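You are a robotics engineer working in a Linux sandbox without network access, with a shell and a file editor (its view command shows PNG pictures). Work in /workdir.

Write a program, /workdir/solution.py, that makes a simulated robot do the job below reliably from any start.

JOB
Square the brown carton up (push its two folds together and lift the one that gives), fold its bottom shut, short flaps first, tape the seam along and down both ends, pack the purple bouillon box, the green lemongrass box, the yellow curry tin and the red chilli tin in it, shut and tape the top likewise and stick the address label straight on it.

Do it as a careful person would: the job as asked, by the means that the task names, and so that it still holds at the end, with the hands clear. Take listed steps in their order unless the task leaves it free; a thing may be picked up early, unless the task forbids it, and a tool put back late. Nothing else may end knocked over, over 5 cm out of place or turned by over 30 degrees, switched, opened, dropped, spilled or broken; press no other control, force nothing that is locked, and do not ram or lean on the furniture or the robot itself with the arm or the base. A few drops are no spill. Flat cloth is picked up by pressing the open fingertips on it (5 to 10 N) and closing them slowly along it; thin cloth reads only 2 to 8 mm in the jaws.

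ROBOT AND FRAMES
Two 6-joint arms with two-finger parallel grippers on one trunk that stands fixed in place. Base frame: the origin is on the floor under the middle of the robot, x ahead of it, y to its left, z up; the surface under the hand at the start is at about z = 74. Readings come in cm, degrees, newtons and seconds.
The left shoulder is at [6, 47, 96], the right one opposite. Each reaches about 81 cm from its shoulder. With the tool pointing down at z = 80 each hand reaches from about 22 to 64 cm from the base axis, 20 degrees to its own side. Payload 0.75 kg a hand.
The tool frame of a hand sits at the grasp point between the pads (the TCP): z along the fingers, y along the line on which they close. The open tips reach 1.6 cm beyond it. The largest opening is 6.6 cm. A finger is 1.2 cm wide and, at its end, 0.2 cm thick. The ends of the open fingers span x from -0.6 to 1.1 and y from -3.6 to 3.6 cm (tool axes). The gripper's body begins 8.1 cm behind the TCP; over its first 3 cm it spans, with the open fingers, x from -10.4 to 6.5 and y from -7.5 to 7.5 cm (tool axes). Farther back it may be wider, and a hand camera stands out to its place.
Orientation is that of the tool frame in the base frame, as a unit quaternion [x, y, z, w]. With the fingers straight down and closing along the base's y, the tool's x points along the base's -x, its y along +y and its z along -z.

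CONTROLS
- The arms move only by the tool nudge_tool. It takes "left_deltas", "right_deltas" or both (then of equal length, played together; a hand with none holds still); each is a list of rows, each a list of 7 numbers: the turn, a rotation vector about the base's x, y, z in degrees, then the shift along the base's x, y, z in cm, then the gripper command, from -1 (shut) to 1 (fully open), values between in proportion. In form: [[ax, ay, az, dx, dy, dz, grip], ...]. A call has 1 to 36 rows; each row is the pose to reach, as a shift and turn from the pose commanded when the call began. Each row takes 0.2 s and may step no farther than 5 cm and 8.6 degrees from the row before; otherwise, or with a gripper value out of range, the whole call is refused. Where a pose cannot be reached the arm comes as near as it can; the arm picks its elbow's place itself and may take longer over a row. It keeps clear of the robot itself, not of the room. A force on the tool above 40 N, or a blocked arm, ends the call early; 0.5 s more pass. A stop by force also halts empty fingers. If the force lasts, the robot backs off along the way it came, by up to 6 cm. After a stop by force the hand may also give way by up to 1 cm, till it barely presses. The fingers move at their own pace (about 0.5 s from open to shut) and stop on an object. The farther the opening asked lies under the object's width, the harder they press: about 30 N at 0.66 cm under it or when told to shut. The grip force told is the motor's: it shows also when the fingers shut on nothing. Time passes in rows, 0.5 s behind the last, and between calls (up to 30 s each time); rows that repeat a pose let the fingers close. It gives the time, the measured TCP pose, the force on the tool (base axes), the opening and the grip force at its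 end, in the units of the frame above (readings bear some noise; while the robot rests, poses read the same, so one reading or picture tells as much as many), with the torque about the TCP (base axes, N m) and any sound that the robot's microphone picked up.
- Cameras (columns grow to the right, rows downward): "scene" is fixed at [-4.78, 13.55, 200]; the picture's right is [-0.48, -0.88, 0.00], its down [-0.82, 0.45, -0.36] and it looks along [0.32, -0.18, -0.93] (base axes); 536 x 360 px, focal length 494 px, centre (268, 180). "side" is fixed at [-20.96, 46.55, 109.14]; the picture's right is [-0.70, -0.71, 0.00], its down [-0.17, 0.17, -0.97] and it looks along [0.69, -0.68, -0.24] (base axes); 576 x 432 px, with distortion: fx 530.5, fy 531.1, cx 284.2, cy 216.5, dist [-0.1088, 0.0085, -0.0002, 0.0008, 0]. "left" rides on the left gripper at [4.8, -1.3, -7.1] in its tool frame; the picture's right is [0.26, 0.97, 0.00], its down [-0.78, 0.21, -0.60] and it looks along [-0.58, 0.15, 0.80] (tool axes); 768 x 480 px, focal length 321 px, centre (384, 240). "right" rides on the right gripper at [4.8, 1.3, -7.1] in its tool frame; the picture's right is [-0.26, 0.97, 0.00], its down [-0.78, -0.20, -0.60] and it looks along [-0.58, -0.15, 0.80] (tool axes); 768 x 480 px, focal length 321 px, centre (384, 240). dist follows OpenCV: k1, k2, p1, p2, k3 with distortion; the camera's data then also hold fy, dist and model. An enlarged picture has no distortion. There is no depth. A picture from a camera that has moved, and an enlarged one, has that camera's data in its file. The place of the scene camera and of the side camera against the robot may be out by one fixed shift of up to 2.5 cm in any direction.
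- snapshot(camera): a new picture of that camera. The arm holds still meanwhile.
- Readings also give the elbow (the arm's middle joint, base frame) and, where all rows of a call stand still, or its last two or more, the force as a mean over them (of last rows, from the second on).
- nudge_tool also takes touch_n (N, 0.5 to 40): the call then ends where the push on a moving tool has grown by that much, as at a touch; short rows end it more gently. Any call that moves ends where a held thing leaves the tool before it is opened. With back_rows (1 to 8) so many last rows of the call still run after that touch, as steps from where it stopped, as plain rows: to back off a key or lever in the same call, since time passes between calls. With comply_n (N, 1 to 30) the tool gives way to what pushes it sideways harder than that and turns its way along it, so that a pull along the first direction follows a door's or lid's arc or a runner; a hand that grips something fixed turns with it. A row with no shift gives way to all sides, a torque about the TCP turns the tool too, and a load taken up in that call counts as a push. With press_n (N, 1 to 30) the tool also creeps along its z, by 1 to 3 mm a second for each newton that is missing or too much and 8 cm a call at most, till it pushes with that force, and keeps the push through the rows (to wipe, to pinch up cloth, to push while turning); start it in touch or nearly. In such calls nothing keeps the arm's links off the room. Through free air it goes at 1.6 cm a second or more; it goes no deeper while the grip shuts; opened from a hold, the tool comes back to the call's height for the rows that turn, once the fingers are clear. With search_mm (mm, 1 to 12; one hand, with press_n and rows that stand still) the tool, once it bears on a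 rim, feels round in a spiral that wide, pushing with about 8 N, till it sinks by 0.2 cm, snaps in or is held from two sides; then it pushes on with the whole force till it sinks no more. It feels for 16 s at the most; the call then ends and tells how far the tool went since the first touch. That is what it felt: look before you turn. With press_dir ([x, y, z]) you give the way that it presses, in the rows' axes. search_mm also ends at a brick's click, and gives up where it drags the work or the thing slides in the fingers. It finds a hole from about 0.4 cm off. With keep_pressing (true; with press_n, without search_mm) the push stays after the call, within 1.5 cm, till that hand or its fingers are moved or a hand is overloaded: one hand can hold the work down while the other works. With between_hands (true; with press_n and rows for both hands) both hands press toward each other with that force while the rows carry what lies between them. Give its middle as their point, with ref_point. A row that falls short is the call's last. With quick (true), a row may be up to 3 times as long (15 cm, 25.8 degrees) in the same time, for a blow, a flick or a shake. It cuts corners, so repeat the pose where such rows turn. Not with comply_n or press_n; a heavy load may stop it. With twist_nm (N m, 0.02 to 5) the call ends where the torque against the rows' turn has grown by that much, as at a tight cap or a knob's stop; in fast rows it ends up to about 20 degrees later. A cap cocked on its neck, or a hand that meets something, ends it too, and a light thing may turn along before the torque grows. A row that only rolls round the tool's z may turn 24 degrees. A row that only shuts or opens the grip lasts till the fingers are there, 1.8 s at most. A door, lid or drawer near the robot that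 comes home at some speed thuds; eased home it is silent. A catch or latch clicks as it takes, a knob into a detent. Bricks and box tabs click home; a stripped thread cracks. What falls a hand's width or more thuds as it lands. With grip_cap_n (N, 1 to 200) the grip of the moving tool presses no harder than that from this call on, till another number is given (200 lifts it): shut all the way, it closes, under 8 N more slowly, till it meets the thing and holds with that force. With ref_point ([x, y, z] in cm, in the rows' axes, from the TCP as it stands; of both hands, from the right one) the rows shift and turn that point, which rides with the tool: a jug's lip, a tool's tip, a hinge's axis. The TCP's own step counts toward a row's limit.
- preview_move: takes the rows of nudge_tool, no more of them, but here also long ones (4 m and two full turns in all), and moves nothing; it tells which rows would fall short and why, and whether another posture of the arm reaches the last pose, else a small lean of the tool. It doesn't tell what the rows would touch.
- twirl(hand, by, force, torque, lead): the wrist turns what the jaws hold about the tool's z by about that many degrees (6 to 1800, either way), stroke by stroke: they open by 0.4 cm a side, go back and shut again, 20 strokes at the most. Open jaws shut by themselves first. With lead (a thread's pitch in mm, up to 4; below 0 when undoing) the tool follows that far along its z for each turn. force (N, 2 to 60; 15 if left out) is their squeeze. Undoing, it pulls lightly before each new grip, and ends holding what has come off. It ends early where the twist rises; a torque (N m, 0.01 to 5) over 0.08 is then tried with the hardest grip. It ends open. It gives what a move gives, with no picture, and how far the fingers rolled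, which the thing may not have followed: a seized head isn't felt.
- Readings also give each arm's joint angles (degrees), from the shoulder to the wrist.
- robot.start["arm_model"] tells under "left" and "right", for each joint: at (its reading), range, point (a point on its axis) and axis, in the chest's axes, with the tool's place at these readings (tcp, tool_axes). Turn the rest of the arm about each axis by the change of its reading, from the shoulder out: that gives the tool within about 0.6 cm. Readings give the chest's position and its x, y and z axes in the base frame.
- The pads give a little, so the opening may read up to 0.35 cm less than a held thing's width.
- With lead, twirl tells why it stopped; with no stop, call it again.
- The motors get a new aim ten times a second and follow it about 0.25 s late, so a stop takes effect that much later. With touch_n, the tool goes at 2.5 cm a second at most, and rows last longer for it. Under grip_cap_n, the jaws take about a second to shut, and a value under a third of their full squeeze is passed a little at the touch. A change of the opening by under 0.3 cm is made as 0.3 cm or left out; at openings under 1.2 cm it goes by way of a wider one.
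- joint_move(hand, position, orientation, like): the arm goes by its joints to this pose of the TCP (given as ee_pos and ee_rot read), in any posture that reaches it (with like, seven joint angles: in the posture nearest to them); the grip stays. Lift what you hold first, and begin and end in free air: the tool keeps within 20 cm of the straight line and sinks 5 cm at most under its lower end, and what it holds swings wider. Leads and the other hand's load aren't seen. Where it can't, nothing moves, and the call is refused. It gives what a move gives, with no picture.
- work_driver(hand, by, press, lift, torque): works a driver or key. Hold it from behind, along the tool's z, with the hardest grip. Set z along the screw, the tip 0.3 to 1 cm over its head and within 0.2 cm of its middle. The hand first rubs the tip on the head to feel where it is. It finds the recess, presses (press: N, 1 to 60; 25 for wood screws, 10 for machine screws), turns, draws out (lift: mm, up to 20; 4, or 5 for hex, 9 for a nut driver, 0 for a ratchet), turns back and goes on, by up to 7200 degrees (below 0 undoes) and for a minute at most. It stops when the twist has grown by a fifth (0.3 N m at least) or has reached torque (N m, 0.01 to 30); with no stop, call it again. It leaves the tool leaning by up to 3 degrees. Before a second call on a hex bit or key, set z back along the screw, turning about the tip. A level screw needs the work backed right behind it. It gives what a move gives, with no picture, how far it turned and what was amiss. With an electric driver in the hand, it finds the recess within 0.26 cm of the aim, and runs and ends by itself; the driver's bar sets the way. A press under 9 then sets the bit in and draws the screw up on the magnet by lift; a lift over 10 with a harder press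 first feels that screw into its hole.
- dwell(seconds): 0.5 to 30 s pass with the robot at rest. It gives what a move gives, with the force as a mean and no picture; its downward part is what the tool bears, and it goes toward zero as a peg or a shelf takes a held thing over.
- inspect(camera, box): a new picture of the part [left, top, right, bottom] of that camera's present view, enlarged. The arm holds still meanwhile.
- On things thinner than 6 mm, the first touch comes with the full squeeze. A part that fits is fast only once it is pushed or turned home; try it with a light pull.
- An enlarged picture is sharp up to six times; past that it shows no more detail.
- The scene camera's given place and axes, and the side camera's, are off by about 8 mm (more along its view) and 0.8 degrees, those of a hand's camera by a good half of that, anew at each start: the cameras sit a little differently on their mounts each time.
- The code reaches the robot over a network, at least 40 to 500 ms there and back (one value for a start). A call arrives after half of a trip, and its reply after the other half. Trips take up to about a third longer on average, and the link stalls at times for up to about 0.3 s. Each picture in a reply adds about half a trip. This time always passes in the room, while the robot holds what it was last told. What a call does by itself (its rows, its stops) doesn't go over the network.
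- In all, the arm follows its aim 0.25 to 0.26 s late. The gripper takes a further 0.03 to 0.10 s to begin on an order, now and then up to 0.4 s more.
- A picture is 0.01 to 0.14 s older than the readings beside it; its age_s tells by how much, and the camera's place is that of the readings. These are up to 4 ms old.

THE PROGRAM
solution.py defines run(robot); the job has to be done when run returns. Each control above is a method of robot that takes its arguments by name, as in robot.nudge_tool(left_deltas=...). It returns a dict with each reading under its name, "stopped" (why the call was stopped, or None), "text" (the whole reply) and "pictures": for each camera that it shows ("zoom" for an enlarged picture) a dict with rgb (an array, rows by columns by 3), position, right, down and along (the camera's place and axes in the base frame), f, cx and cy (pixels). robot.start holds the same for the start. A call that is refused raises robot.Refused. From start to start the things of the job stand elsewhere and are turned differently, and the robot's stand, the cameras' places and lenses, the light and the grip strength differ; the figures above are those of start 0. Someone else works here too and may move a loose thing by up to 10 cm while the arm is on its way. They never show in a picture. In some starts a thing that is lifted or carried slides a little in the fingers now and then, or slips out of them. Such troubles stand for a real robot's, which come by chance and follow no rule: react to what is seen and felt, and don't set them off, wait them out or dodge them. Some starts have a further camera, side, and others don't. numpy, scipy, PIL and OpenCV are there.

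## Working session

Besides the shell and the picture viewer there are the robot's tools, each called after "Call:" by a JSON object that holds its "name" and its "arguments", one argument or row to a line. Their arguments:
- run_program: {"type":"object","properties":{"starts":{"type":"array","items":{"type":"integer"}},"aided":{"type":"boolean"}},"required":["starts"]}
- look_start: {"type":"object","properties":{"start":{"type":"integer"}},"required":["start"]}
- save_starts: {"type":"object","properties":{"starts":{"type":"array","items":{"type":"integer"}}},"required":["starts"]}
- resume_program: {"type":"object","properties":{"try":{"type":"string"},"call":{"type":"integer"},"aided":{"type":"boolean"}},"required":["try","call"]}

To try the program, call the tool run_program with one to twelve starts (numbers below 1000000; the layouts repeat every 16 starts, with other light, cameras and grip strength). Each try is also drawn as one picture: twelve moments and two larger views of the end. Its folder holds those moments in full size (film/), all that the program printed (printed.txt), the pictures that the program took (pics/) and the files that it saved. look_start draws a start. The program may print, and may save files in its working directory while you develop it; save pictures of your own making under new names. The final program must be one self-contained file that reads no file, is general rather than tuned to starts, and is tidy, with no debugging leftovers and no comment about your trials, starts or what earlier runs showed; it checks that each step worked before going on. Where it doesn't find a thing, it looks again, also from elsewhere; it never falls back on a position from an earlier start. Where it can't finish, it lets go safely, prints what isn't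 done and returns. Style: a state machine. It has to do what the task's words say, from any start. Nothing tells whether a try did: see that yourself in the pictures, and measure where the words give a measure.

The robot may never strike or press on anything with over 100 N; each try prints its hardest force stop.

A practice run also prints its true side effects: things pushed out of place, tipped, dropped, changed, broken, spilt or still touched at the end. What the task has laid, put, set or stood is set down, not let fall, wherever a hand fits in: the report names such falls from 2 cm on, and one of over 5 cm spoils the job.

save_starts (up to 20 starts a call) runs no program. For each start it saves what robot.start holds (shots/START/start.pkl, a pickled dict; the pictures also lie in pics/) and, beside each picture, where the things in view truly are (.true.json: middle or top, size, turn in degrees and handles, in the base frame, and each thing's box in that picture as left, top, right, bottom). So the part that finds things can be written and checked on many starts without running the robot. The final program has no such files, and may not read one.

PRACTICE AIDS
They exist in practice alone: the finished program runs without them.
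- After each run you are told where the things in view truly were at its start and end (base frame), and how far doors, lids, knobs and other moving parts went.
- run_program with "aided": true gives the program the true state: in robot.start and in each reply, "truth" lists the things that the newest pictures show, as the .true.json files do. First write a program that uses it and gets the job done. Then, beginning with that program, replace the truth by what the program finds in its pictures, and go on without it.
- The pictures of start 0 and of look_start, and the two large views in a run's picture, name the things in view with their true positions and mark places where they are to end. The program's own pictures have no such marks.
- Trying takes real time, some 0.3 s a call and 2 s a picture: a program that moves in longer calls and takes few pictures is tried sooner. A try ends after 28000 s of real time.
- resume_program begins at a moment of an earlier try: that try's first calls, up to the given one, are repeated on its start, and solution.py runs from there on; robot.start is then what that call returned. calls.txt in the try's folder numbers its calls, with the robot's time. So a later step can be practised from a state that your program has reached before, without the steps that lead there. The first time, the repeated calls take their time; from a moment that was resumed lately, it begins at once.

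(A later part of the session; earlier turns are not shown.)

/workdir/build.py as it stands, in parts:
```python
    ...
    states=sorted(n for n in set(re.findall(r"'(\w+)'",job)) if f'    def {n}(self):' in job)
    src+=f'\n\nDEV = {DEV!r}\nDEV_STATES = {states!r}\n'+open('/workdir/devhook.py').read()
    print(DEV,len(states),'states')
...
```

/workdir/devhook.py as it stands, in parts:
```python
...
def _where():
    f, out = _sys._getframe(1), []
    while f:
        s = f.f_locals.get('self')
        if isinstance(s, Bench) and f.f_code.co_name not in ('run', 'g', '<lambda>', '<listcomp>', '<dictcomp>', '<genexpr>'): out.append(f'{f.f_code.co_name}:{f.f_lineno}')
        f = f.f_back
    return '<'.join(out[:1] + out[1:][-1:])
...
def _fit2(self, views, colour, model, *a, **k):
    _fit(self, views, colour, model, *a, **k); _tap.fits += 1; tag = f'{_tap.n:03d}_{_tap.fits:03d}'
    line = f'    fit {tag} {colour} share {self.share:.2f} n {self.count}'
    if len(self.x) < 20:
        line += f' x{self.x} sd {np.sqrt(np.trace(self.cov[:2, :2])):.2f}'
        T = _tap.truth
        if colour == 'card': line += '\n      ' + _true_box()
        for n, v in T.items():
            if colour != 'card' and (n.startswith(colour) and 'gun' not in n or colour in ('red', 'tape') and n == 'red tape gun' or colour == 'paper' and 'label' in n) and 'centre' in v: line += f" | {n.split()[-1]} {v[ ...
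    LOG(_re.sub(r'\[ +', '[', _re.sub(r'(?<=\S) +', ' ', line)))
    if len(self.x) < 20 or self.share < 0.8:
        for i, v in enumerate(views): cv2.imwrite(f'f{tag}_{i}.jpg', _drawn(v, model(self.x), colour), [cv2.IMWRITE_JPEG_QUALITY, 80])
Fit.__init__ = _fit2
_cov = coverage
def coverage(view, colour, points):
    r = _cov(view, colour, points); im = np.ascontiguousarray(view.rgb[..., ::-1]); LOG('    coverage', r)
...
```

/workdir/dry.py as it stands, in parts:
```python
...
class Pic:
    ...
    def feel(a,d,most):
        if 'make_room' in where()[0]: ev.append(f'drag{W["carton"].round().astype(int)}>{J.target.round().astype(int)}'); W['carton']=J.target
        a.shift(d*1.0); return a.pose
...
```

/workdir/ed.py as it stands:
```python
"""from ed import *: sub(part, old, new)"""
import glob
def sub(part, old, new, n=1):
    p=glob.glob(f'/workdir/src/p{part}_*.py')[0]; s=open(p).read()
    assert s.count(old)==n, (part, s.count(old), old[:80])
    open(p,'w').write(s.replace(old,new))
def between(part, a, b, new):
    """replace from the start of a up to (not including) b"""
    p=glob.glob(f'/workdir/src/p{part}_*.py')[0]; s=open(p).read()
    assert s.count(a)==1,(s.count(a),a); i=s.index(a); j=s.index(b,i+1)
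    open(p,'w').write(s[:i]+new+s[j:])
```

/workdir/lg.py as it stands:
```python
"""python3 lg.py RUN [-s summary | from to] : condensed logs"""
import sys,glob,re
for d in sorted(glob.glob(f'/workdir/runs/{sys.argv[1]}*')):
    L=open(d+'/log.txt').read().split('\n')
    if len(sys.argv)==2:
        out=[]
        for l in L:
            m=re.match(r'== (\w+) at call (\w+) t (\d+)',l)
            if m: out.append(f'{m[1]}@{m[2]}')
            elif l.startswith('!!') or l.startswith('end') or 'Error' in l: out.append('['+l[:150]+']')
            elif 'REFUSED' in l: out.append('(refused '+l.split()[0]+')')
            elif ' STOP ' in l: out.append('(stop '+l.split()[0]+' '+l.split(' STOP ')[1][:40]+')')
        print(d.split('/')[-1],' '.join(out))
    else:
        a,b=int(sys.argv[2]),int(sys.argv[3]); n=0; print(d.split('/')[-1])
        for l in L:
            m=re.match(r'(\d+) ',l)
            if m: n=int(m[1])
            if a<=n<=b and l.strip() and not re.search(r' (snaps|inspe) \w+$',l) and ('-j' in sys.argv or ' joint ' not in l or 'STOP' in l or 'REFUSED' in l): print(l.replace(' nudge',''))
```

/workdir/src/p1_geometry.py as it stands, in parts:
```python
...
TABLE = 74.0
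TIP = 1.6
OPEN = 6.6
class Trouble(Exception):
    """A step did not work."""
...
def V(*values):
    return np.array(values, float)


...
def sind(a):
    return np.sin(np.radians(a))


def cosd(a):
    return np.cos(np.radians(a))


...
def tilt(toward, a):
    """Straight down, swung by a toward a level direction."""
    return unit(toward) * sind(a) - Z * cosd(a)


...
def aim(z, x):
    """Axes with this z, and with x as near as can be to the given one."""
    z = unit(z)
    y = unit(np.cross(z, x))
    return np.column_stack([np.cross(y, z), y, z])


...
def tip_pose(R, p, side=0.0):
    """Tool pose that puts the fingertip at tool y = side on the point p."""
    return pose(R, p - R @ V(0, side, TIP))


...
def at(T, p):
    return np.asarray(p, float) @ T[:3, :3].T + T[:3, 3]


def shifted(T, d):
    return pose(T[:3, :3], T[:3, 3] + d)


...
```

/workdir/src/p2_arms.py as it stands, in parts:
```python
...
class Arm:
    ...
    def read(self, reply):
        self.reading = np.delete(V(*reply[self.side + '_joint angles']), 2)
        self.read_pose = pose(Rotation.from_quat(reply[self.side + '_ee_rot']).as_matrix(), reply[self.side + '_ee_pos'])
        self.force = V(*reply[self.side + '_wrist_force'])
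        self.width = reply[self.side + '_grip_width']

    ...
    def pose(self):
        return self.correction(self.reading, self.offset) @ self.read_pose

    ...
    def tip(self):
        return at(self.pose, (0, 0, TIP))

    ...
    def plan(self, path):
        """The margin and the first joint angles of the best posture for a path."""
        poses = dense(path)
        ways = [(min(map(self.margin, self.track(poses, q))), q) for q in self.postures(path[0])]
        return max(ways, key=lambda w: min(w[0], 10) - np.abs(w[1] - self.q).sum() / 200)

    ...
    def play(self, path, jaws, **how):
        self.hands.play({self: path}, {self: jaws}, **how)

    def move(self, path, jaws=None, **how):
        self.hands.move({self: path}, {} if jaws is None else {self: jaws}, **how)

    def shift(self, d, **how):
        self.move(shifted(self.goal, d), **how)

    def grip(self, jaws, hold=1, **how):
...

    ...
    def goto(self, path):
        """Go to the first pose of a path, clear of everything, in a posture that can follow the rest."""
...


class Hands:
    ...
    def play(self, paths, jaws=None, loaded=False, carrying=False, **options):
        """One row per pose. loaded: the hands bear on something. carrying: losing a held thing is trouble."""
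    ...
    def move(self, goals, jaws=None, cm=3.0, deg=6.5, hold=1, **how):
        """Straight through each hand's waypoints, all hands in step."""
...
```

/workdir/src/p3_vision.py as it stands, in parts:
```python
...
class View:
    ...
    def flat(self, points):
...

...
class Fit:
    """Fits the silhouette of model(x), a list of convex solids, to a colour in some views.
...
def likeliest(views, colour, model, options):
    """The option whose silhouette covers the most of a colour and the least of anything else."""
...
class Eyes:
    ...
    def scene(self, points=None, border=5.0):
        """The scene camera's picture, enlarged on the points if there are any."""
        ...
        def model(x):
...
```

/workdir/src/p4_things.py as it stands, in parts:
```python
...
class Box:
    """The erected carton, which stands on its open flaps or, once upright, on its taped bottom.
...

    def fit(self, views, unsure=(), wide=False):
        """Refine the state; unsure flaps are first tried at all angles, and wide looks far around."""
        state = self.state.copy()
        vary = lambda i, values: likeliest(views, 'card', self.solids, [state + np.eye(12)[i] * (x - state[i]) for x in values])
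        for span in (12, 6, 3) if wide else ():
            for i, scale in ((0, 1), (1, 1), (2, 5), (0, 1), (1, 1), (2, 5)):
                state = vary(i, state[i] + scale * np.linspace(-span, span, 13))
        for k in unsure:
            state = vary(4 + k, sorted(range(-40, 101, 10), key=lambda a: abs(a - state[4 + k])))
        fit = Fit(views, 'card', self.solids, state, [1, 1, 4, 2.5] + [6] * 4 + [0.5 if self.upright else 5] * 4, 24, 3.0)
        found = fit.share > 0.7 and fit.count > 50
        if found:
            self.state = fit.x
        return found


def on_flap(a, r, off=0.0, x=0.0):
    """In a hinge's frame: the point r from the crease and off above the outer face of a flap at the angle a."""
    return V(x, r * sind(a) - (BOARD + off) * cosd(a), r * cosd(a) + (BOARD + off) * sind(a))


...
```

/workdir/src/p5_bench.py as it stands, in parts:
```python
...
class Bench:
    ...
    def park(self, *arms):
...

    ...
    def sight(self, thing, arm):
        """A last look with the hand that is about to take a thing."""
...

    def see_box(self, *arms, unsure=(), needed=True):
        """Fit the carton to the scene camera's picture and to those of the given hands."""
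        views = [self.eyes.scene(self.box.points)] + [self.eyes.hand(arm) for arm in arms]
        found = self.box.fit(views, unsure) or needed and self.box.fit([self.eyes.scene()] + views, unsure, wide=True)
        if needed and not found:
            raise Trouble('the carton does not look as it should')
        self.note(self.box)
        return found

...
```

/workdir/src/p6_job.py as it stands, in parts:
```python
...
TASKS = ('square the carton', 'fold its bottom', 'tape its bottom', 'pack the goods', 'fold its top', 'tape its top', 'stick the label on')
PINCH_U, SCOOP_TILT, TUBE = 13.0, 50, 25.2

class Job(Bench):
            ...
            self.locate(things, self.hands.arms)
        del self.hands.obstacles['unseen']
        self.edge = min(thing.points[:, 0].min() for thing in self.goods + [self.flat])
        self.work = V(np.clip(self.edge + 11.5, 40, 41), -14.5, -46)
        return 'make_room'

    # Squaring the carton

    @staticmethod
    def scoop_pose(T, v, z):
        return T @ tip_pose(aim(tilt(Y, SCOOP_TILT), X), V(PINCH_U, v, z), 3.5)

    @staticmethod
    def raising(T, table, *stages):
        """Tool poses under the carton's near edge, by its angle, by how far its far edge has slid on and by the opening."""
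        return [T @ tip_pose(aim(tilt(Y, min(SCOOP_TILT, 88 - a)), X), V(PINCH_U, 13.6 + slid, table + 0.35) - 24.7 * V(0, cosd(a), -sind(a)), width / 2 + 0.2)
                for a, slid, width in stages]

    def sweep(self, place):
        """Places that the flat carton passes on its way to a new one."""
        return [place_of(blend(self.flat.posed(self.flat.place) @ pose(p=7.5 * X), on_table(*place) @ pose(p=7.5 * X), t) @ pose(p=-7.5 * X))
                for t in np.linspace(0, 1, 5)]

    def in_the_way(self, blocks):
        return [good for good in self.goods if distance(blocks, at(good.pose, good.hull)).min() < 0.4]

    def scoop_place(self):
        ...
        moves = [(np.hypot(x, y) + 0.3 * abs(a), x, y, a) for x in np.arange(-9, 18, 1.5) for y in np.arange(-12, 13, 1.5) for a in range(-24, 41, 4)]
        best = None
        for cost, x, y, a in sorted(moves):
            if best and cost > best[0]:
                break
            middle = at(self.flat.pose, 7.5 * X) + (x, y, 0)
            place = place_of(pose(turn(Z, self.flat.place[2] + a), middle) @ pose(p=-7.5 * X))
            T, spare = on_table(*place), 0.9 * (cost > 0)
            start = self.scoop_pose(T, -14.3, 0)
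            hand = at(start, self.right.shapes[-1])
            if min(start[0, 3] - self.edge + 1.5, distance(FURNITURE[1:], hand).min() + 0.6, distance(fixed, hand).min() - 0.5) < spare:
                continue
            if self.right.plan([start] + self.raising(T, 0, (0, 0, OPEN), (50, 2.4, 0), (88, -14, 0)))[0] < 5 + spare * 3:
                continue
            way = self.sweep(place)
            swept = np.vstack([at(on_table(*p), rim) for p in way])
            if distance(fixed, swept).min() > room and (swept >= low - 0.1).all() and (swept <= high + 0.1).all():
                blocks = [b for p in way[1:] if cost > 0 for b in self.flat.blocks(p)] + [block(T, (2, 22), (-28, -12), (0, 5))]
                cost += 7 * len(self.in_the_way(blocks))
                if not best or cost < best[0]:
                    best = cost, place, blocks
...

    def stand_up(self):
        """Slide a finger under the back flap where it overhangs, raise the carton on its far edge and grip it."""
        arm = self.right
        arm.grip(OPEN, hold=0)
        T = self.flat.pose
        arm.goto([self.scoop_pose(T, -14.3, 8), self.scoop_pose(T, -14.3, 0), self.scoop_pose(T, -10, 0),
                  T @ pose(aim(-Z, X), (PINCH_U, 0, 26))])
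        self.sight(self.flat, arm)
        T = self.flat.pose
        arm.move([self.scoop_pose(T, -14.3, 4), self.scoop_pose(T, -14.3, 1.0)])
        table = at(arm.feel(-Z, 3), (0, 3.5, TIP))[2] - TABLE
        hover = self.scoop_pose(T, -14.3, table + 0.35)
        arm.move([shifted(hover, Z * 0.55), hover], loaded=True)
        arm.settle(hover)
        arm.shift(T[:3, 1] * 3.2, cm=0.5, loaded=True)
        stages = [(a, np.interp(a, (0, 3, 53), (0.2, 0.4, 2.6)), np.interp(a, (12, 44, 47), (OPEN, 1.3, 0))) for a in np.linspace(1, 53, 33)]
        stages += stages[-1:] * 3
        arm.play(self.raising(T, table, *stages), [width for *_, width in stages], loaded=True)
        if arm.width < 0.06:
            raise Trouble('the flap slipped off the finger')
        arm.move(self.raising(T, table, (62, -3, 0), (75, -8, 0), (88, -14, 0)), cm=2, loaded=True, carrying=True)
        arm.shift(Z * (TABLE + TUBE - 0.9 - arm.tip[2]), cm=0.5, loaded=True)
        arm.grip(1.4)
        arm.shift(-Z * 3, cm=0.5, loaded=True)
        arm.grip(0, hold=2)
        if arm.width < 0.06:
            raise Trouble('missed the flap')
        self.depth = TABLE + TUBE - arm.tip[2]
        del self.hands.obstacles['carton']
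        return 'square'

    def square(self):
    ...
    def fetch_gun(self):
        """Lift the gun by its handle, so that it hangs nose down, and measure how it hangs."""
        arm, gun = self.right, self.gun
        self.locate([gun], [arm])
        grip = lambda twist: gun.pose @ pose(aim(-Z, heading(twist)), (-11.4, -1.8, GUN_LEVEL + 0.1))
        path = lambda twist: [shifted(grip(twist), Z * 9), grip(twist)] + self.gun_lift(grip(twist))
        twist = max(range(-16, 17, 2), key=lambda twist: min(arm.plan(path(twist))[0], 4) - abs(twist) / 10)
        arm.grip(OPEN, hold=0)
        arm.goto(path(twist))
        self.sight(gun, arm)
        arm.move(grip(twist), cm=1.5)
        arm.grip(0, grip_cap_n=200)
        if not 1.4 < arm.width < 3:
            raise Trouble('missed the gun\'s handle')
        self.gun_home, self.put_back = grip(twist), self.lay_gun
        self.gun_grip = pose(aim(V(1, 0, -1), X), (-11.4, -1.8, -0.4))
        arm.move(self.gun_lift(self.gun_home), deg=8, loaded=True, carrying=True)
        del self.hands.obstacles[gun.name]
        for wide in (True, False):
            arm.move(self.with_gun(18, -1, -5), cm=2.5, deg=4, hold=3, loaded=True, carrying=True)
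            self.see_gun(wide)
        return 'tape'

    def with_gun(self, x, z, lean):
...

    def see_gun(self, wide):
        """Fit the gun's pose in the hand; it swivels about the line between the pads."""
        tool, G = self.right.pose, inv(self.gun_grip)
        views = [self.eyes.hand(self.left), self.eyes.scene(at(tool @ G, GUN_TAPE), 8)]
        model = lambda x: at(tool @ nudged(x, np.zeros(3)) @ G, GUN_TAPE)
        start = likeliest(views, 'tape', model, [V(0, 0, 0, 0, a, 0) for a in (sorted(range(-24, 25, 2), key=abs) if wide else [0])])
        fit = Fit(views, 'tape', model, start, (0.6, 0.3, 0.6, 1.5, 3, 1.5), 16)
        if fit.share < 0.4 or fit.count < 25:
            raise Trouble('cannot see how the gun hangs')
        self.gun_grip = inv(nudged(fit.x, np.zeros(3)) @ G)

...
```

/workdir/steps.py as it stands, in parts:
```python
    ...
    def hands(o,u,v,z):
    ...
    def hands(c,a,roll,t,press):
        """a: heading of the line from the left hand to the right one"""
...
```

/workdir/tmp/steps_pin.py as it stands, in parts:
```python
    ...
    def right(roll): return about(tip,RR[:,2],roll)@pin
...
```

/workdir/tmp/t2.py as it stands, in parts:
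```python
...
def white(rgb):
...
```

View /workdir/tmp/m.png

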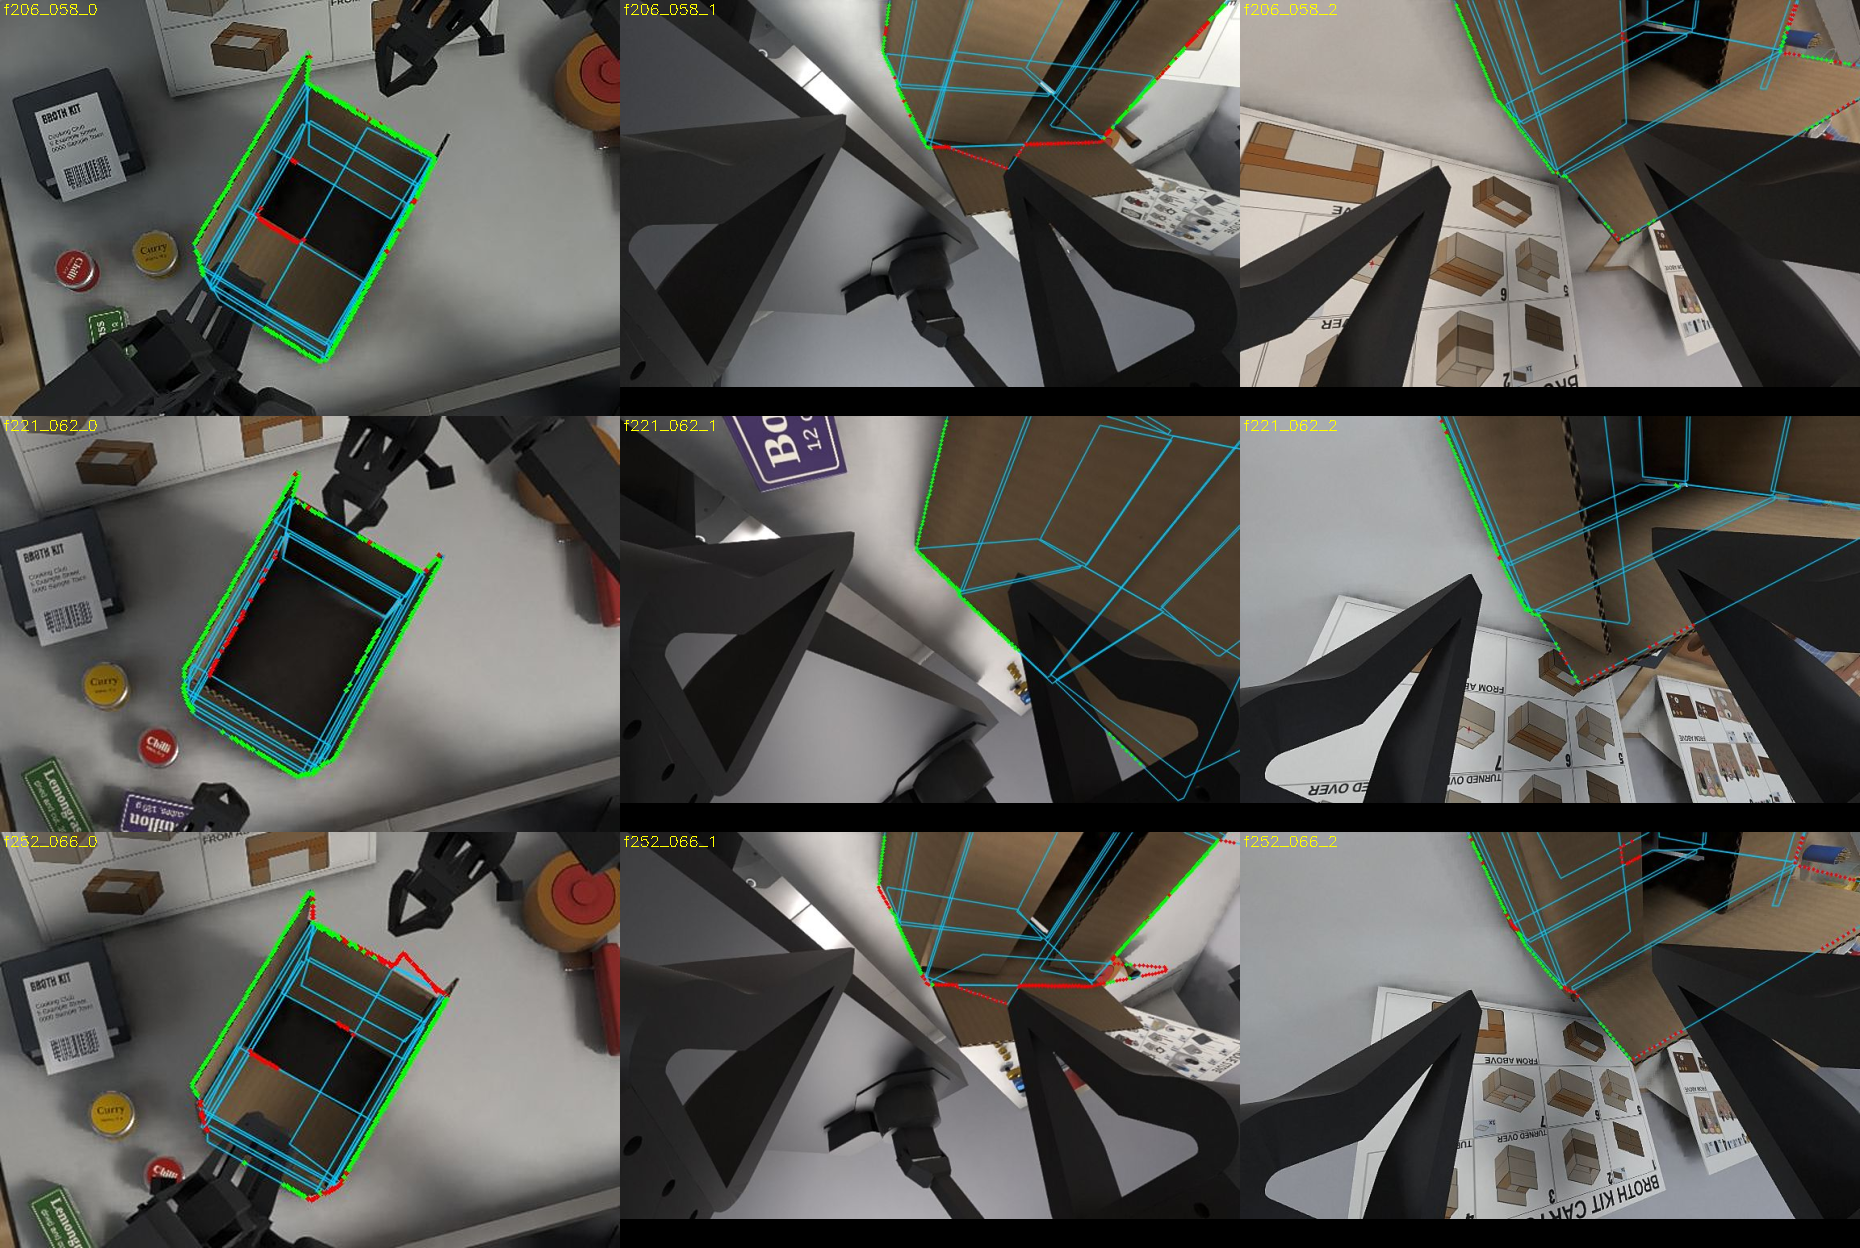

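```bash
cd /workdir && ls runs/034*; cat runs/034*/solution.py | head -70; cat runs/034*/printed.txt | cut -c1-250 | head -50
```

```text
calls.txt
film
film.png
pics
printed.txt
solution.py
import sys; sys.path.insert(0,'/workdir')
from base import *
def run(robot):
    H=Hands(robot)
    o,u,v=frame(H)
    RL=aim(tilt(heading(-65),42),x=-u); RR=aim(tilt(v,56),x=u)
    s=np.sign(-RR[2,1]); off=(0,3.5*s,TIP)
    Lp=o-0*u-1*v; Rp=o+14*u-14.0*v
    q=check('right',[tip_pose(RR,Rp+Z*8,off),tip_pose(RR,Rp-Z,off),tip_pose(RR,Rp+4*v,off)])
    check('left',[tip_pose(RL,Lp+Z*12),tip_pose(RL,Lp-Z)])
    H.swing('right',tip_pose(RR,Rp+Z*12,off),q); H.swing('left',tip_pose(RL,Lp+Z*11))
    H.move(left=tip_pose(RL,Lp+Z*8),right=tip_pose(RR,Rp+Z*6,off))
    H.move(left=tip_pose(RL,Lp+Z*3),right=tip_pose(RR,Rp+Z*1.0,off),hold=1)
    TR=feel(H,'right',-Z,3); H.show('touch')
    T=shifted(TR,Z*0.25); H.move(right=[shifted(TR,Z*0.8),T],hold=1,free=False); settle(H,right=T); H.show('hover')
    T=shifted(T,v*3.2); H.move(right=T,cm=0.5,hold=1,free=False); H.show('in'); carton_truth(H); H.snap('right')
    TL=feel(H,'left',-Z,4); H.move(left=shifted(TL,-Z*0.6),free=False); H.show('hold'); carton_truth(H)
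    H.move(right=shifted(T,v*0.2+Z*1.1),cm=0.4,hold=1,free=False); H.show('up'); carton_truth(H); H.snap('right')
    H.move(right=shifted(T,v*1.4+Z*0.8),cm=0.4,hold=1,free=False); H.show('deep'); carton_truth(H); H.snap('right')
    H.move(left=shifted(TL,Z*3),right=shifted(T,v*1.4-Z*0.5),cm=1.0,hold=1,free=False); H.show('pin'); carton_truth(H); H.snap('right')
    c=H.truth['brown carton']; print(c)
    o,u,v=frame(H)
    RL=aim(tilt(u,30),x=-u); offL=(-0.55,0,TIP)
    hinge=o+11*u-2*v
    def left(th,push): return tip_pose(aim(tilt(u,30+th*0.5),x=-u),hinge-u*(22*np.cos(np.radians(th))-push)+Z*(22*np.sin(np.radians(th))-0.4),offL)
    H.move(left=[shifted(left(2,-1.8),Z*5),shifted(left(2,-1.8),Z*1.0)],hold=1); TL=feel(H,'left',-Z,3); dz=TL[2,3]-left(2,0)[2,3]+0.3; print('dz',dz)
    H.move(left=[shifted(left(2,-1.8),Z*(dz+0.5)),shifted(left(2,-1.8),Z*dz),shifted(left(2,1.2),Z*dz)],cm=0.5,hold=1,free=False); H.show('push'); carton_truth(H)
    for ths in ((4,6,8),(12,16),(20,24),(28,32)):
        H.move(left=[shifted(left(t,1.2),Z*dz) for t in ths],cm=0.7,hold=1,free=False); H.show(ths[-1]); carton_truth(H)
    H.snap('side'); H.snap('right')
    H.move(left=[shifted(left(t,p),Z*dz) for t,p in ((22,1),(14,0.5),(12,-2))],cm=1.5,hold=1,free=False); H.show('back'); carton_truth(H)
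    H.move(right=[shifted(T,v*1.4+Z*1.0),shifted(T,-v*3+Z*1.5)],cm=0.7,hold=2,free=False); carton_truth(H)
  check right  [(36, [64.0, 14.0, 140.0, -109.0, 42.0, 59.0], [58.0, 33.0, 132.0, -127.0, 46.0, 75.0])]
  check left  [(20, [51.0, 34.0, 88.0, 29.0, 20.0, -53.0], [51.0, 50.0, 87.0, 77.0, 10.0, -103.0])]
[7] touch L p(41.7,-1.6,78.0) e(0.0,0.0,-0.2) F(-2,1,4) w6.6 R p(33.4,-19.1,78.2) e(-0.2,0.1,0.4) F(-8,-8,20) w6.5
[9] hover L p(41.7,-1.6,78.0) e(0.0,0.0,-0.2) F(-1,2,3) w6.6 R p(33.4,-19.1,78.5) e(-0.0,-0.0,0.0) F(-0,-0,-7) w6.6
[10] in L p(41.7,-1.6,78.0) e(0.0,0.0,-0.2) F(-1,2,3) w6.6 R p(36.4,-18.5,78.3) e(-0.1,-0.1,-0.1) F(-2,-2,3) w6.6
    truth  C [43.4, -2.3, 74.2] yaw -75.0 tilt 0 lw:2.0
[16] hold L p(41.8,-1.8,77.3) e(0.0,-0.1,0.6) F(-5,7,11) w6.6 R p(36.4,-18.4,78.3) e(-0.1,-0.1,-0.1) F(-3,-3,2) w6.6
    truth  C [43.5, -2.5, 74.2] yaw -75.0 tilt 0 lw:2.0
[17] up L p(41.8,-1.8,77.3) e(0.1,-0.1,0.6) F(-5,5,10) w6.6 R p(36.4,-18.4,79.3) e(-0.2,-0.2,-0.2) F(2,4,-9) w6.6
    truth  C [43.5, -2.6, 74.2] yaw -75.0 tilt 0 bbf:-4.5 lw:2.0
[19] deep L p(42.1,-1.7,77.3) e(0.4,0.0,0.6) F(-3,4,8) w6.6 R p(37.6,-18.3,79.0) e(-0.3,-0.3,-0.2) F(-3,-4,3) w6.6
    truth  C [43.8, -2.3, 74.2] yaw -73.0 tilt 0 bbf:-3.4 lw:2.0
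[21] pin L p(41.7,-1.3,79.6) e(0.0,0.4,-0.7) F(5,-6,-8) w6.6 R p(37.9,-17.9,78.4) e(0.1,0.1,0.5) F(-4,-6,16) w6.5
    truth  C [44.0, -1.8, 74.6] yaw -72.0 tilt 2 bbf:-1.3 lw:2.0
{'name': 'brown carton', 'centre': [44.0, -1.8, 74.6], 'size': [22.0, 10.1, 0.4], 'yaw': -72.0, 'tilt': 2, 'foot_top_z': [74.0, 75.1]}
dz 0.6540143326221284
[28] push L p(38.6,8.7,75.9) e(-0.1,0.5,-0.2) F(-7,10,4) w6.6 R p(38.1,-17.9,78.5) e(0.3,0.1,0.5) F(-3,-4,12) w6.5
    truth  C [44.3, -1.8, 74.6] yaw -72.0 tilt 2 bbf:-1.3 lw:2.2
[29] 8 L p(38.6,8.5,77.7) e(-0.1,0.5,-0.6) F(5,-3,-7) w6.6 R p(38.1,-17.9,78.5) e(0.3,0.1,0.5) F(-4,-4,13) w6.5
    truth  C [44.3, -1.9, 75.6] yaw -73.0 tilt 7 bbf:-1.3 lw:7.4
[30] 16 L p(38.8,8.0,80.5) e(-0.1,0.6,-0.7) F(4,-3,-6) w6.6 R p(38.1,-17.9,78.4) e(0.3,0.0,0.5) F(-2,-3,12) w6.5
    truth  C [44.5, -2.2, 77.0] yaw -73.0 tilt 15 bbf:-1.3 lw:15.1
[31] 24 L p(39.2,7.3,82.8) e(-0.0,0.8,-1.2) F(0,2,-8) w6.6 R p(38.2,-18.0,78.5) e(0.4,0.0,0.6) F(-1,-3,11) w6.5
    truth  C [44.7, -2.6, 78.3] yaw -73.0 tilt 22 bbf:1.4 lw:21.7
[32] 32 L p(40.1,7.1,84.2) e(0.4,1.9,-2.4) F(2,6,-13) w6.5 R p(38.5,-18.1,78.9) e(0.7,-0.1,1.0) F(-4,-7,20) w6.6
    truth  C [45.5, -2.9, 79.3] yaw -74.0 tilt 24 bbf:2.0 fbf:0.8 lw:21.9
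[35] back L p(37.4,10.8,79.6) e(-0.4,-0.0,-0.2) F(5,-4,-5) w6.6 R p(38.3,-18.0,78.4) e(0.5,-0.0,0.5) F(-2,-2,10) w6.5
    truth  C [44.7, -2.0, 74.6] yaw -73.0 tilt 2 lw:2.1
    truth  C [39.7, -3.4, 75.2] yaw -73.0 tilt 4 lw:2.9 rbf:0.9
```

```bash
cd /workdir && python3 lg.py 077_start24 62 92 | cut -c1-200 | grep -v fit; python3 lg.py 077_start21 114 160 | cut -c1-170 | grep stand_up; grep -h "card share" runs/077_start*/log.txt | grep -v "n [0-9]*$" | awk '{ if (NF<14) print }' | head -20
```

```text
077_start24
== take_stock at call 62 t 94 cpu 5
      truth front[43.1 -2.4 74.2] yaw -76.0 tilt 0 
== make_room at call 62 t 94 cpu 6
      truth front[43.1 -2.4 74.2] yaw -76.0 tilt 0 
== stand_up at call 62 t 94 cpu 7
79 103s stand_up:1361 R1 tip[33.1 -69.7 104.9] lag[0.1 -0 0 ] a0 F[-0 -1 -1] w6.60
      truth front[43.1 -2.4 74.2] yaw -76.0 tilt 0 mid[44.9 -9.7 74.7] bbf0 rbf-0 bw178 fbf0 rw2 lbf0 lw2 btf0
82 108s stand_up:1367 R4 tip[34.5 -17.6 77.5] lag[0.2 0 0.2] a1 F[-1 -2 3] w6.60
83 109s stand_up:1368 R2 tip[34.5 -17.6 77.2] lag[0.2 0 0.1] a1 F[-2 -3 3] w6.60
84 110s stand_up:1368 R2 tip[34.5 -17.7 76.8] lag[0.2 0.1 0.2] a1 F[-1 -3 4] w6.60
85 112s stand_up:1368 R2 tip[34.4 -17.7 76.7] lag[0.3 0.1 -0 ] a1 F[-10 -9 18] w6.54
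86 113s stand_up:1370 R3 tip[34.6 -17.7 76.8] lag[0.1 0.1 0.2] a0 F[-3 -2 4] w6.60
87 114s stand_up:1371 R2 tip[34.7 -17.7 77 ] lag[0.1 0.3 0.2] a1 F[-0 -1 -5] w6.60
88 116s stand_up:1371 R2 tip[34.8 -17.6 77.1] lag[-0 0.3 0.1] a0 F[-2 -2 -1] w6.60
89 118s stand_up:1372 R8 tip[37.9 -16.8 76.8] lag[-0 0.2 0.4] a1 F[-3 -3 3] w6.60
90 126s stand_up:1375 R36 tip[47.8 -14.5 93.6] lag[0 0.2 0.5] a1 F[-4 -4 -0] w0.00
    stand_up:1377
== stand_up at call 114 t 134 cpu 12
123 137s stand_up:1361 R1 tip[32.5 -69.3 104.6] lag[0.1 -0.1 0.1] a0 F[1 -2 -2] w6.55
126 142s stand_up:1367 R4 tip[34.8 -25.6 77.7] lag[-0 -0 -0] a0 F[-3 -4 4] w6.55
127 143s stand_up:1368 R2 tip[34.9 -25.6 77.2] lag[-0.1 0 0.2] a0 F[-1 -3 5] w6.55
128 144s stand_up:1368 R2 tip[34.8 -25.7 76.9] lag[-0 0.1 0.1] a0 F[-2 -2 5] w6.55
129 145s stand_up:1368 R2 tip[34.8 -25.6 76.7] lag[0 0 -0.1] a0 F[-7 -4 14] w6.50
130 146s stand_up:1368 R2 tip[34.8 -25.6 76.7] lag[-0 0 -0.4] a1 F[-17 -12 31] w6.41
131 147s stand_up:1370 R3 tip[34.8 -25.6 76.8] lag[0 -0 0.2] a0 F[-1 -3 4] w6.55
132 148s stand_up:1371 R2 tip[34.9 -25 77.6] lag[-0.1 -0.6 -0.4] a1 F[1 1 -6] w6.55
133 150s stand_up:1371 R2 tip[34.7 -25.5 76.7] lag[-0 -0.6 -0 ] a1 F[1 2 4] w6.52
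134 151s stand_up:1372 R8 tip[35 -25.1 76.7] lag[2.8 -0.3 -0 ] a3 F[-1 0 4] w6.50 STOP stopped in row 5 (right hand): the force on the tool passed its limit at 48 N (the 
    stand_up:1372 shift:329 move:326 move:439 play:422
!! stand_up: stopped in row 5 (right hand): the force on the tool passed its limit at 48 N (the readings are from after the stop); the commanded pose is now the measured 
== stand_up at call 141 t 159 cpu 14
148 162s stand_up:1361 R1 tip[32.3 -69.2 104.1] lag[-0.1 0 -0.1] a0 F[4 -3 2] w6.55
151 166s stand_up:1367 R4 tip[34.6 -25.3 77.4] lag[0.2 -0.2 0.2] a1 F[-2 -3 6] w6.55
152 167s stand_up:1368 R2 tip[34.6 -25.3 77.2] lag[0.2 -0.3 0.1] a1 F[-0 -1 4] w6.55
153 168s stand_up:1368 R2 tip[34.6 -25.3 76.9] lag[0.2 -0.2 0.1] a0 F[-1 -1 3] w6.55
154 170s stand_up:1368 R2 tip[34.6 -25.4 76.7] lag[0.3 -0.2 -0.1] a1 F[-6 -4 11] w6.52
155 170s stand_up:1368 R2 tip[34.5 -25.3 76.7] lag[0.3 -0.2 -0.4] a1 F[-14 -7 26] w6.44
156 172s stand_up:1370 R3 tip[34.7 -25.4 77.1] lag[0.1 -0.2 -0.1] a1 F[-1 -2 3] w6.55
157 173s stand_up:1371 R2 tip[34.9 -25.5 77.1] lag[0.1 -0.2 -0.1] a0 F[0 2 3] w6.55
158 174s stand_up:1371 R2 tip[34.9 -25.5 76.9] lag[0 -0.3 -0 ] a0 F[1 2 3] w6.55
159 176s stand_up:1372 R8 tip[37.7 -25.2 76.7] lag[0.3 -0 0.2] a1 F[-5 -3 5] w6.55
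160 184s stand_up:1375 R36 tip[47.7 -22.8 93.7] lag[0.4 -0.2 0.4] a1 F[-6 -4 -1] w0.39
    fit 066_020 card share 0.97 n 335 x[40.8 -17. -94.9] sd 0.03
    fit 076_027 card share 0.98 n 328 x[40.8 -17. -94.9] sd 0.03
    fit 099_033 card share 0.98 n 331 x[40.8 -17. -94.9] sd 0.03
    fit 121_039 card share 0.98 n 331 x[40.8 -17. -94.9] sd 0.03
    fit 128_044 card share 0.98 n 94 x[40.9 -16.7 -95.3] sd 0.12
    fit 136_045 card share 0.96 n 368 x[45.5 -16.3 -90.2] sd 0.03
    fit 138_046 card share 0.97 n 373 x[45.5 -16.3 -90.2] sd 0.03
    fit 145_051 card share 1.00 n 202 x[45.5 -16.2 -90.2] sd 0.06
    fit 162_052 card share 0.97 n 391 x[48.2 -16.3 -83.9] sd 0.02
    fit 169_057 card share 1.00 n 202 x[48.2 -16.1 -83.9] sd 0.06
    fit 064_020 card share 0.98 n 320 x[32.2 -17.7 -97.6] sd 0.03
    fit 074_027 card share 0.99 n 323 x[32.2 -17.7 -97.6] sd 0.03
    fit 095_033 card share 0.99 n 324 x[32.2 -17.7 -97.6] sd 0.03
    fit 117_039 card share 0.99 n 329 x[32.2 -17.7 -97.6] sd 0.03
    fit 124_044 card share 0.97 n 107 x[32.3 -18. -97.3] sd 0.08
    fit 132_045 card share 0.99 n 413 x[47.5 -16.6 -94. ] sd 0.02
    fit 134_046 card share 0.99 n 414 x[47.5 -16.6 -94. ] sd 0.02
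    fit 141_051 card share 0.90 n 173 x[47.7 -16.8 -93.9] sd 0.07
    fit 068_020 card share 0.99 n 370 x[37.2 -12.7 -80.3] sd 0.03
    fit 078_027 card share 1.00 n 375 x[37.2 -12.7 -80.3] sd 0.02
```

```bash
cd /workdir && cat > tmp/e1.py <<'EOF'
from ed import *
sub(6,"PINCH_U, SCOOP_TILT, TUBE = 13.0, 50, 25.2","PINCH_U, SCOOP_TILT, SCOOP_DEPTH, TUBE = 13.0, 50, 2.3, 25.2")
between(6,"    @staticmethod\n    def raising","    def sweep",'''    @staticmethod
    def raising(T, table, *stages):
        """Tool poses under the carton's near edge, by its angle, by how far its far edge has slid on and by the opening."""
        return [T @ pose(aim(tilt(Y, min(SCOOP_TILT, 88 - a)), X), V(PINCH_U, 12.7 + slid, table + 0.5) - TUBE * V(0, cosd(a), -sind(a)))
                @ pose(p=(0, -width / 2, SCOOP_DEPTH - TIP)) for a, slid, width in stages]

    def scoop_path(self, T):
        return [self.scoop_pose(T, -13.8, z) for z in (8, 0)] + self.raising(T, 0, (5, 0, OPEN), (45, 1, 0), (88, -13, 0))

''')
sub(6,"start = self.scoop_pose(T, -14.3, 0)","start = self.scoop_pose(T, -13.8, 0)")
sub(6,"if self.right.plan([start] + self.raising(T, 0, (0, 0, OPEN), (50, 2.4, 0), (88, -14, 0)))[0] < 5 + spare * 3:","if self.right.plan(self.scoop_path(T))[0] < 5 + spare * 3:")
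between(6,"    def stand_up(self):","        arm.grip(1.4)",'''    def stand_up(self):
        """While the left hand holds the carton down, slide a finger under its back flap; raise it on its far edge and grip it."""
        left, arm = self.hands.arms
        self.hands.move({}, {left: OPEN, arm: OPEN}, hold=0)
        arm.goto(self.scoop_path(self.flat.pose))
        self.sight(self.flat, arm)
        T = self.flat.pose

        def holding(how):
            p = at(T, (how[0], 3, 1.2))
            return [tip_pose(aim(tilt((p - left.shoulder) * (1, 1, 0), how[1]), Z), p + Z * z) for z in (7, 0)]
        hold = holding(max([(x, lean) for x in (6, 2, -2, -6) for lean in (25, 35, 45, 60)],
                           key=lambda how: min(left.plan(holding(how))[0], 8) + how[0] / 4 - how[1] / 50))
        left.goto(hold)
        self.hands.move({left: shifted(hold[1], Z * 0.8), arm: self.scoop_pose(T, -13.8, 1.0)}, cm=2)
        left.feel(-Z, 3.5)
        left.shift(-Z * 0.7, loaded=True)
        table = at(arm.feel(-Z, 3), (0, 3.5, TIP))[2] - TABLE
        arm.move([self.scoop_pose(T, v, table + z) for v, z in ((-13.8, 0.25), (-12.0, 0.35), (-10.7, 1.0))], cm=0.35, loaded=True)
        if arm.lag @ T[:3, 1] > 1:
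            raise Trouble('the finger did not get under the flap')
        left.shift(Z * 8, loaded=True)
        self.park(left)
        stages = [(a, a / 45, np.interp(a, (10, 38, 42), (OPEN, 1.3, 0))) for a in np.linspace(6, 44, 20)]
        stages += stages[-1:] * 3
        arm.play(self.raising(T, table, *stages), [width for *_, width in stages], loaded=True)
        if not 0.06 < arm.width < 0.55:
            raise Trouble('the back flap is not between the fingers')
        arm.move(self.raising(T, table, (60, -3, 0), (75, -8, 0), (88, -13, 0)), cm=2, loaded=True, carrying=True)
        arm.shift(Z * (TABLE + TUBE - SCOOP_DEPTH - 0.2 - arm.tip[2]), cm=0.5, loaded=True)
''')
sub(6,"arm.shift(-Z * 3, cm=0.5, loaded=True)","arm.shift(-Z * 1.5, cm=0.5, loaded=True)")
sub(6,"arm.move(self.with_gun(18, -1, -5), cm=2.5","arm.move(self.with_gun(18, 2.5, -5), cm=2.5")
sub(6,"if fit.share < 0.4 or fit.count < 25:","if fit.share < 0.25 or fit.count < 30:")
# flap angles by their own edges
between(4,"    def fit(self, views, unsure=(), wide=False):","def on_flap",'''    def fit(self, views, wide=False):
        """Refine the state by the carton's silhouette; wide looks far around."""
        state = self.state.copy()
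        vary = lambda i, values: likeliest(views, 'card', self.solids, [state + np.eye(12)[i] * (x - state[i]) for x in values])
        for span in (12, 6, 3) if wide else ():
            for i, scale in ((0, 1), (1, 1), (2, 5), (0, 1), (1, 1), (2, 5)):
                state = vary(i, state[i] + scale * np.linspace(-span, span, 13))
        fit = Fit(views, 'card', self.solids, state, [1, 1, 4, 2.5] + [6] * 4 + [0.5 if self.upright else 5] * 4, 24, 3.0)
        found = fit.share > 0.7 and fit.count > 50
        if found:
            self.state = fit.x
        return found


''')
sub(5,"def see_box(self, *arms, unsure=(), needed=True):","def see_box(self, *arms, unsure=(), needed=True):")
sub(5,"found = self.box.fit(views, unsure) or needed and self.box.fit([self.eyes.scene()] + views, unsure, wide=True)","found = self.box.fit(views) or needed and self.box.fit([self.eyes.scene()] + views, wide=True)")
s=open('devhook.py').read()
s=s.replace("_cov = coverage\n",'''_bfit = Box.fit
def _bfit2(self, views, *a, **k):
    before = self.state.copy(); r = _bfit(self, views, *a, **k)
    if _tap.truth:
        _pk.dump(dict(where=_where(), before=before, state=self.state, upright=self.upright, ok=r, truth=_tap.truth, q=[a.q for a in _tap.job.hands.arms], w=[a.width for a in _tap.job.hands.arms],
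                  views=[dict(png=cv2.imencode('.png', v.rgb)[1], f=v.f, centre=v.centre, camera=v.camera, name=v.arm.side if v.arm else 'scene', white=_tap.job.eyes.white[v.arm.side if v.arm else 'scene']) for v in views]), open(f'box_{_tap.n:03d}.pkl', 'wb'))
    return r
Box.fit = _bfit2
_cov = coverage
''')
s=s.replace("        if colour == 'card': line +=","        if colour == 'tape': S = model(self.x); line += f' roll {S[0].mean(0)} roller {S[1].mean(0)}'\n        if colour == 'card': line +=")
open('devhook.py','w').write(s)
EOF
python3 tmp/e1.py 2>&1 || (cd /workdir && PYTHONPATH=/workdir python3 tmp/e1.py); cat dry.py | head -70; cat lib.py
```

```text
"""kinematic dry run with stubbed vision: python3 dry.py [-v] layouts..."""
import sys, inspect as _i; sys.path.insert(0,'/workdir')
import lib; from lib import *
LAY=pickle.load(open('/workdir/tmp/lay.pkl','rb'))
FLAT={9:(48,-12,-102),10:(33,-17,-61),14:(46,-15,-107)}; GUN={12:(44,-52,-5),13:(42,-56,5),8:(49.6,-33.4,8),1:(44,-50,-12)}
class Refused(Exception): pass
def where():
    return [f.function+':'+str(f.lineno) for f in _i.stack(0) if 'p5_' in f.filename or 'p6_' in f.filename][:1]
class Mock:
    Refused=Refused
    def __init__(s,n):
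        s.start=pickle.load(open(f'/workdir/shots/{n}/start.pkl','rb')); s.r={k:v for k,v in s.start.items() if k!='pictures'}; s.n=s.t=s.pics=0; s.notes={}
        s.cmd={h:pose(Rotation.from_quat(s.r[h+'_ee_rot']).as_matrix(),s.r[h+'_ee_pos']) for h in ('left','right')}
        s.q={h:np.delete(np.array(s.r[h+'_joint angles'],float),2) for h in s.cmd}
    def note(s,what,val):
        k=(where()[0],what); s.notes[k]=min(s.notes.get(k,99),val)
    def put(s,h,T,g=None):
        s.cmd[h]=T; s.r[h+'_ee_pos']=T[:3,3].tolist(); s.r[h+'_ee_rot']=Rotation.from_matrix(T[:3,:3]).as_quat().tolist(); s.r[h+'_joint angles']=np.insert(s.q[h],2,0).tolist()
        if g is not None:
            w=3.3*(g+1)
            if w<0.05:
                F={f.function:f for f in _i.stack(0)}; G=[f.frame.f_locals['good'] for n,f in F.items() if n in('take','set_down','pack')]
                w=G[0].width if G else 2.2 if h=='right' and {'fetch_gun','tape','lay_gun'}&set(F) else 0.2
            s.r[h+'_grip_width']=w
    def reply(s): s.n+=1; return dict(s.r,stopped=None,text='snap')
    def nudge_tool(s,**k):
        H=s.job.hands; C=dict(s.cmd); n=len(k.get('left_deltas') or k['right_deltas']); s.t+=0.2*n+0.9
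        for i in range(n):
            for a in H.arms:
                h=a.side; rows=k.get(h+'_deltas')
                if not rows: continue
                r=rows[i]; T=pose(spin(V(*r[:3]))@C[h][:3,:3],C[h][:3,3]+r[3:6]); g=gap(T,s.cmd[h]); assert g[0]<=5 and g[1]<=8.6,g
                q=a.track([T],s.q[h])[0]; m=a.margin(q); s.q[h]=q; s.put(h,T,r[6])
                if m<3: s.note(h+' margin q%d'%np.argmin(np.r_[np.minimum(q-LIMITS[:,0],LIMITS[:,1]-q),abs(q[4])-6]),m)
                P,R=a.body(q,s.r[h+'_grip_width'])
                if h=='right' and s.job.put_back==s.job.lay_gun and where()[0].startswith('tape'): P,R=np.vstack([P,at(T@inv(s.job.gun_grip),GUN_TAPE).reshape(-1,3)]),np.r_[R,np.zeros(72)]
                for name,b in list(H.obstacles.items())+[('keepout',FURNITURE[1:])]:
                    d=(distance(b,P)-R).min()
                    if name not in('carton','unseen') and d<0.3 and not(name=='tape gun' and 'gun' in where()[0]) and not(name=='address label' and 'stick' in where()[0]) and not where()[0].startswith(('take','release','set_down')): s.note(h+' near '+name,d)
            (P,R),(Q,S)=(a.body(s.q[a.side],s.r[a.side+'_grip_width']) for a in H.arms); d=(np.linalg.norm(P[:,None]-Q,axis=2)-R[:,None]-S).min()
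            if d<2: s.note('hands apart',d)
        if 'pack' in where()[0] and s.job.box:
            d=distance(s.job.box.shell(),H.right.body(s.q['right'],s.r['right_grip_width'])[0][:-len(H.right.held)-16 or None]).min()
            if d<0.6: s.note('shell '+s.job.loose[0].name[:6],d)
        return s.reply()
    def joint_move(s,hand,position,orientation,like):
        q=np.delete(like,2); s.t+=1.5+np.abs(q-s.q[hand]).max()/45; s.q[hand]=q; s.put(hand,pose(Rotation.from_quat(orientation).as_matrix(),position)); return s.reply()
    def dwell(s,seconds): s.t+=seconds; return s.reply()
class Pic:
    def __init__(s,arm): s.arm=arm
def dry(n):
    rb=Mock(n); L=LAY[n]; J=rb.job=Job(rb); W={g.name:L[g.name] for g in J.goods}
    W['carton']=V(*FLAT[n]) if n in FLAT else L['brown carton']; W['tape gun']=V(*GUN[n]) if n in GUN else L['gun?']; W['address label']=L['address label']+(0,0,90); W['address label'][2]=(W['address label'][2]+90)%180-90
    def pic(arm=None): rb.pics+=1; return Pic(arm)
    J.eyes.hand=pic; J.eyes.scene=lambda *a: pic(); J.eyes.calibrate=lambda *a: True; J.see_gun=lambda w: None; lib.coverage=lambda *a: 1.0; Box.fit=lambda *a,**k: True
    def seek(t,view,region=None):
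        if region: return place_of(J.box.pose@pose(p=(0,3.3*t.row,0))) if view.arm else None
        return (W[t.name] if t.place is None or t is J.flat else t.place).copy()
    def fit(t,views,place,*a): t.place=V(*place); return True
    Thing.seek,Thing.fit=seek,fit; ev=[]; sp=J.scoop_place; mg=J.move_good
    def scoop(): r=sp(); J.target=r[0]; return r
    def moved(g,arm,K,p): ev.append(f'{g.name.split()[1][:4]}{arm.side[0].upper()}{g.place[:2].round().astype(int)}>{p[:2].round().astype(int)}'); mg(g,arm,K,p)
    def feel(a,d,most):
        if 'make_room' in where()[0]: ev.append(f'drag{W["carton"].round().astype(int)}>{J.target.round().astype(int)}'); W['carton']=J.target
        a.shift(d*1.0); return a.pose
    J.scoop_place,J.move_good,Arm.feel=scoop,moved,feel; Arm.learn=lambda *a: None
    for a in J.hands.arms: a.slack*=0
    t0=time.time(); state='survey'; k=0
    try:
        while state and k<60: last=state; state=getattr(J,state)(); k+=1
"""exec the parts into one namespace: from lib import *"""
import glob,os,sys,pickle,json,time
for _f in sorted(glob.glob('/workdir/src/p*.py')): exec(compile(open(_f).read(),_f,'exec'),globals())
np.set_printoptions(precision=2,suppress=True,linewidth=170)
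def load_pic(path):
    p=json.load(open(path.replace('.png','.json'))); p={k:(np.array(v,float) if isinstance(v,list) else v) for k,v in p.items()}
    p['rgb']=cv2.imread(path)[...,::-1].copy(); return p
def drawn(view,solids,colour=None):
    im=np.ascontiguousarray(view.rgb[...,::-1]); S=view.local(np.array(solids))
    for uv,W in view.outlines(S).values(): cv2.polylines(im,[np.round(uv*8).astype(np.int32)],True,(255,200,0),1,cv2.LINE_AA,3)
    r=colour and view.rim(S)
    if r:
        st=np.maximum(r[4],.9); f,g,h=find_edges(view.tint(colour),view.hidden(colour),r[2],r[3]*st[:,None],5); hit=g&(np.abs(f*st/r[4])<2.5)
        for p,a,b in zip(r[2],hit,h):
            if a or not b: cv2.circle(im,tuple(np.round(p).astype(int).tolist()),2,(0,255,0) if a else (0,0,255),-1)
    return im
```

```bash
cd /workdir && export OMP_NUM_THREADS=1 OPENBLAS_NUM_THREADS=1 && nproc && (for n in 8 0 5; do timeout 500 python3 dry.py $n > tmp/dry$n.txt 2>&1 & done; wait; cat tmp/dry8.txt tmp/dry0.txt tmp/dry5.txt | cut -c1-600)
```

```text
1
8 cpu 1 calls 48 sim 104 pics 37 TROUBLE in stand_up: out of the left arm's reach ['stand_up:195', 'goto:214']
0 cpu 3 calls 86 sim 186 pics 60 currL[45  2]>[44  6] chilL[36  2]>[36  4] drag[ 40 -17 -94]>[ 46 -17 -94] TROUBLE in stand_up: out of the left arm's reach ['stand_up:195', 'goto:214']
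5 cpu 4 calls 68 sim 141 pics 53 chilR[ 57 -12]>[36  3] drag[ 37 -12 -80]>[ 45 -11 -80] TROUBLE in stand_up: out of the left arm's reach ['stand_up:195', 'goto:214']
```

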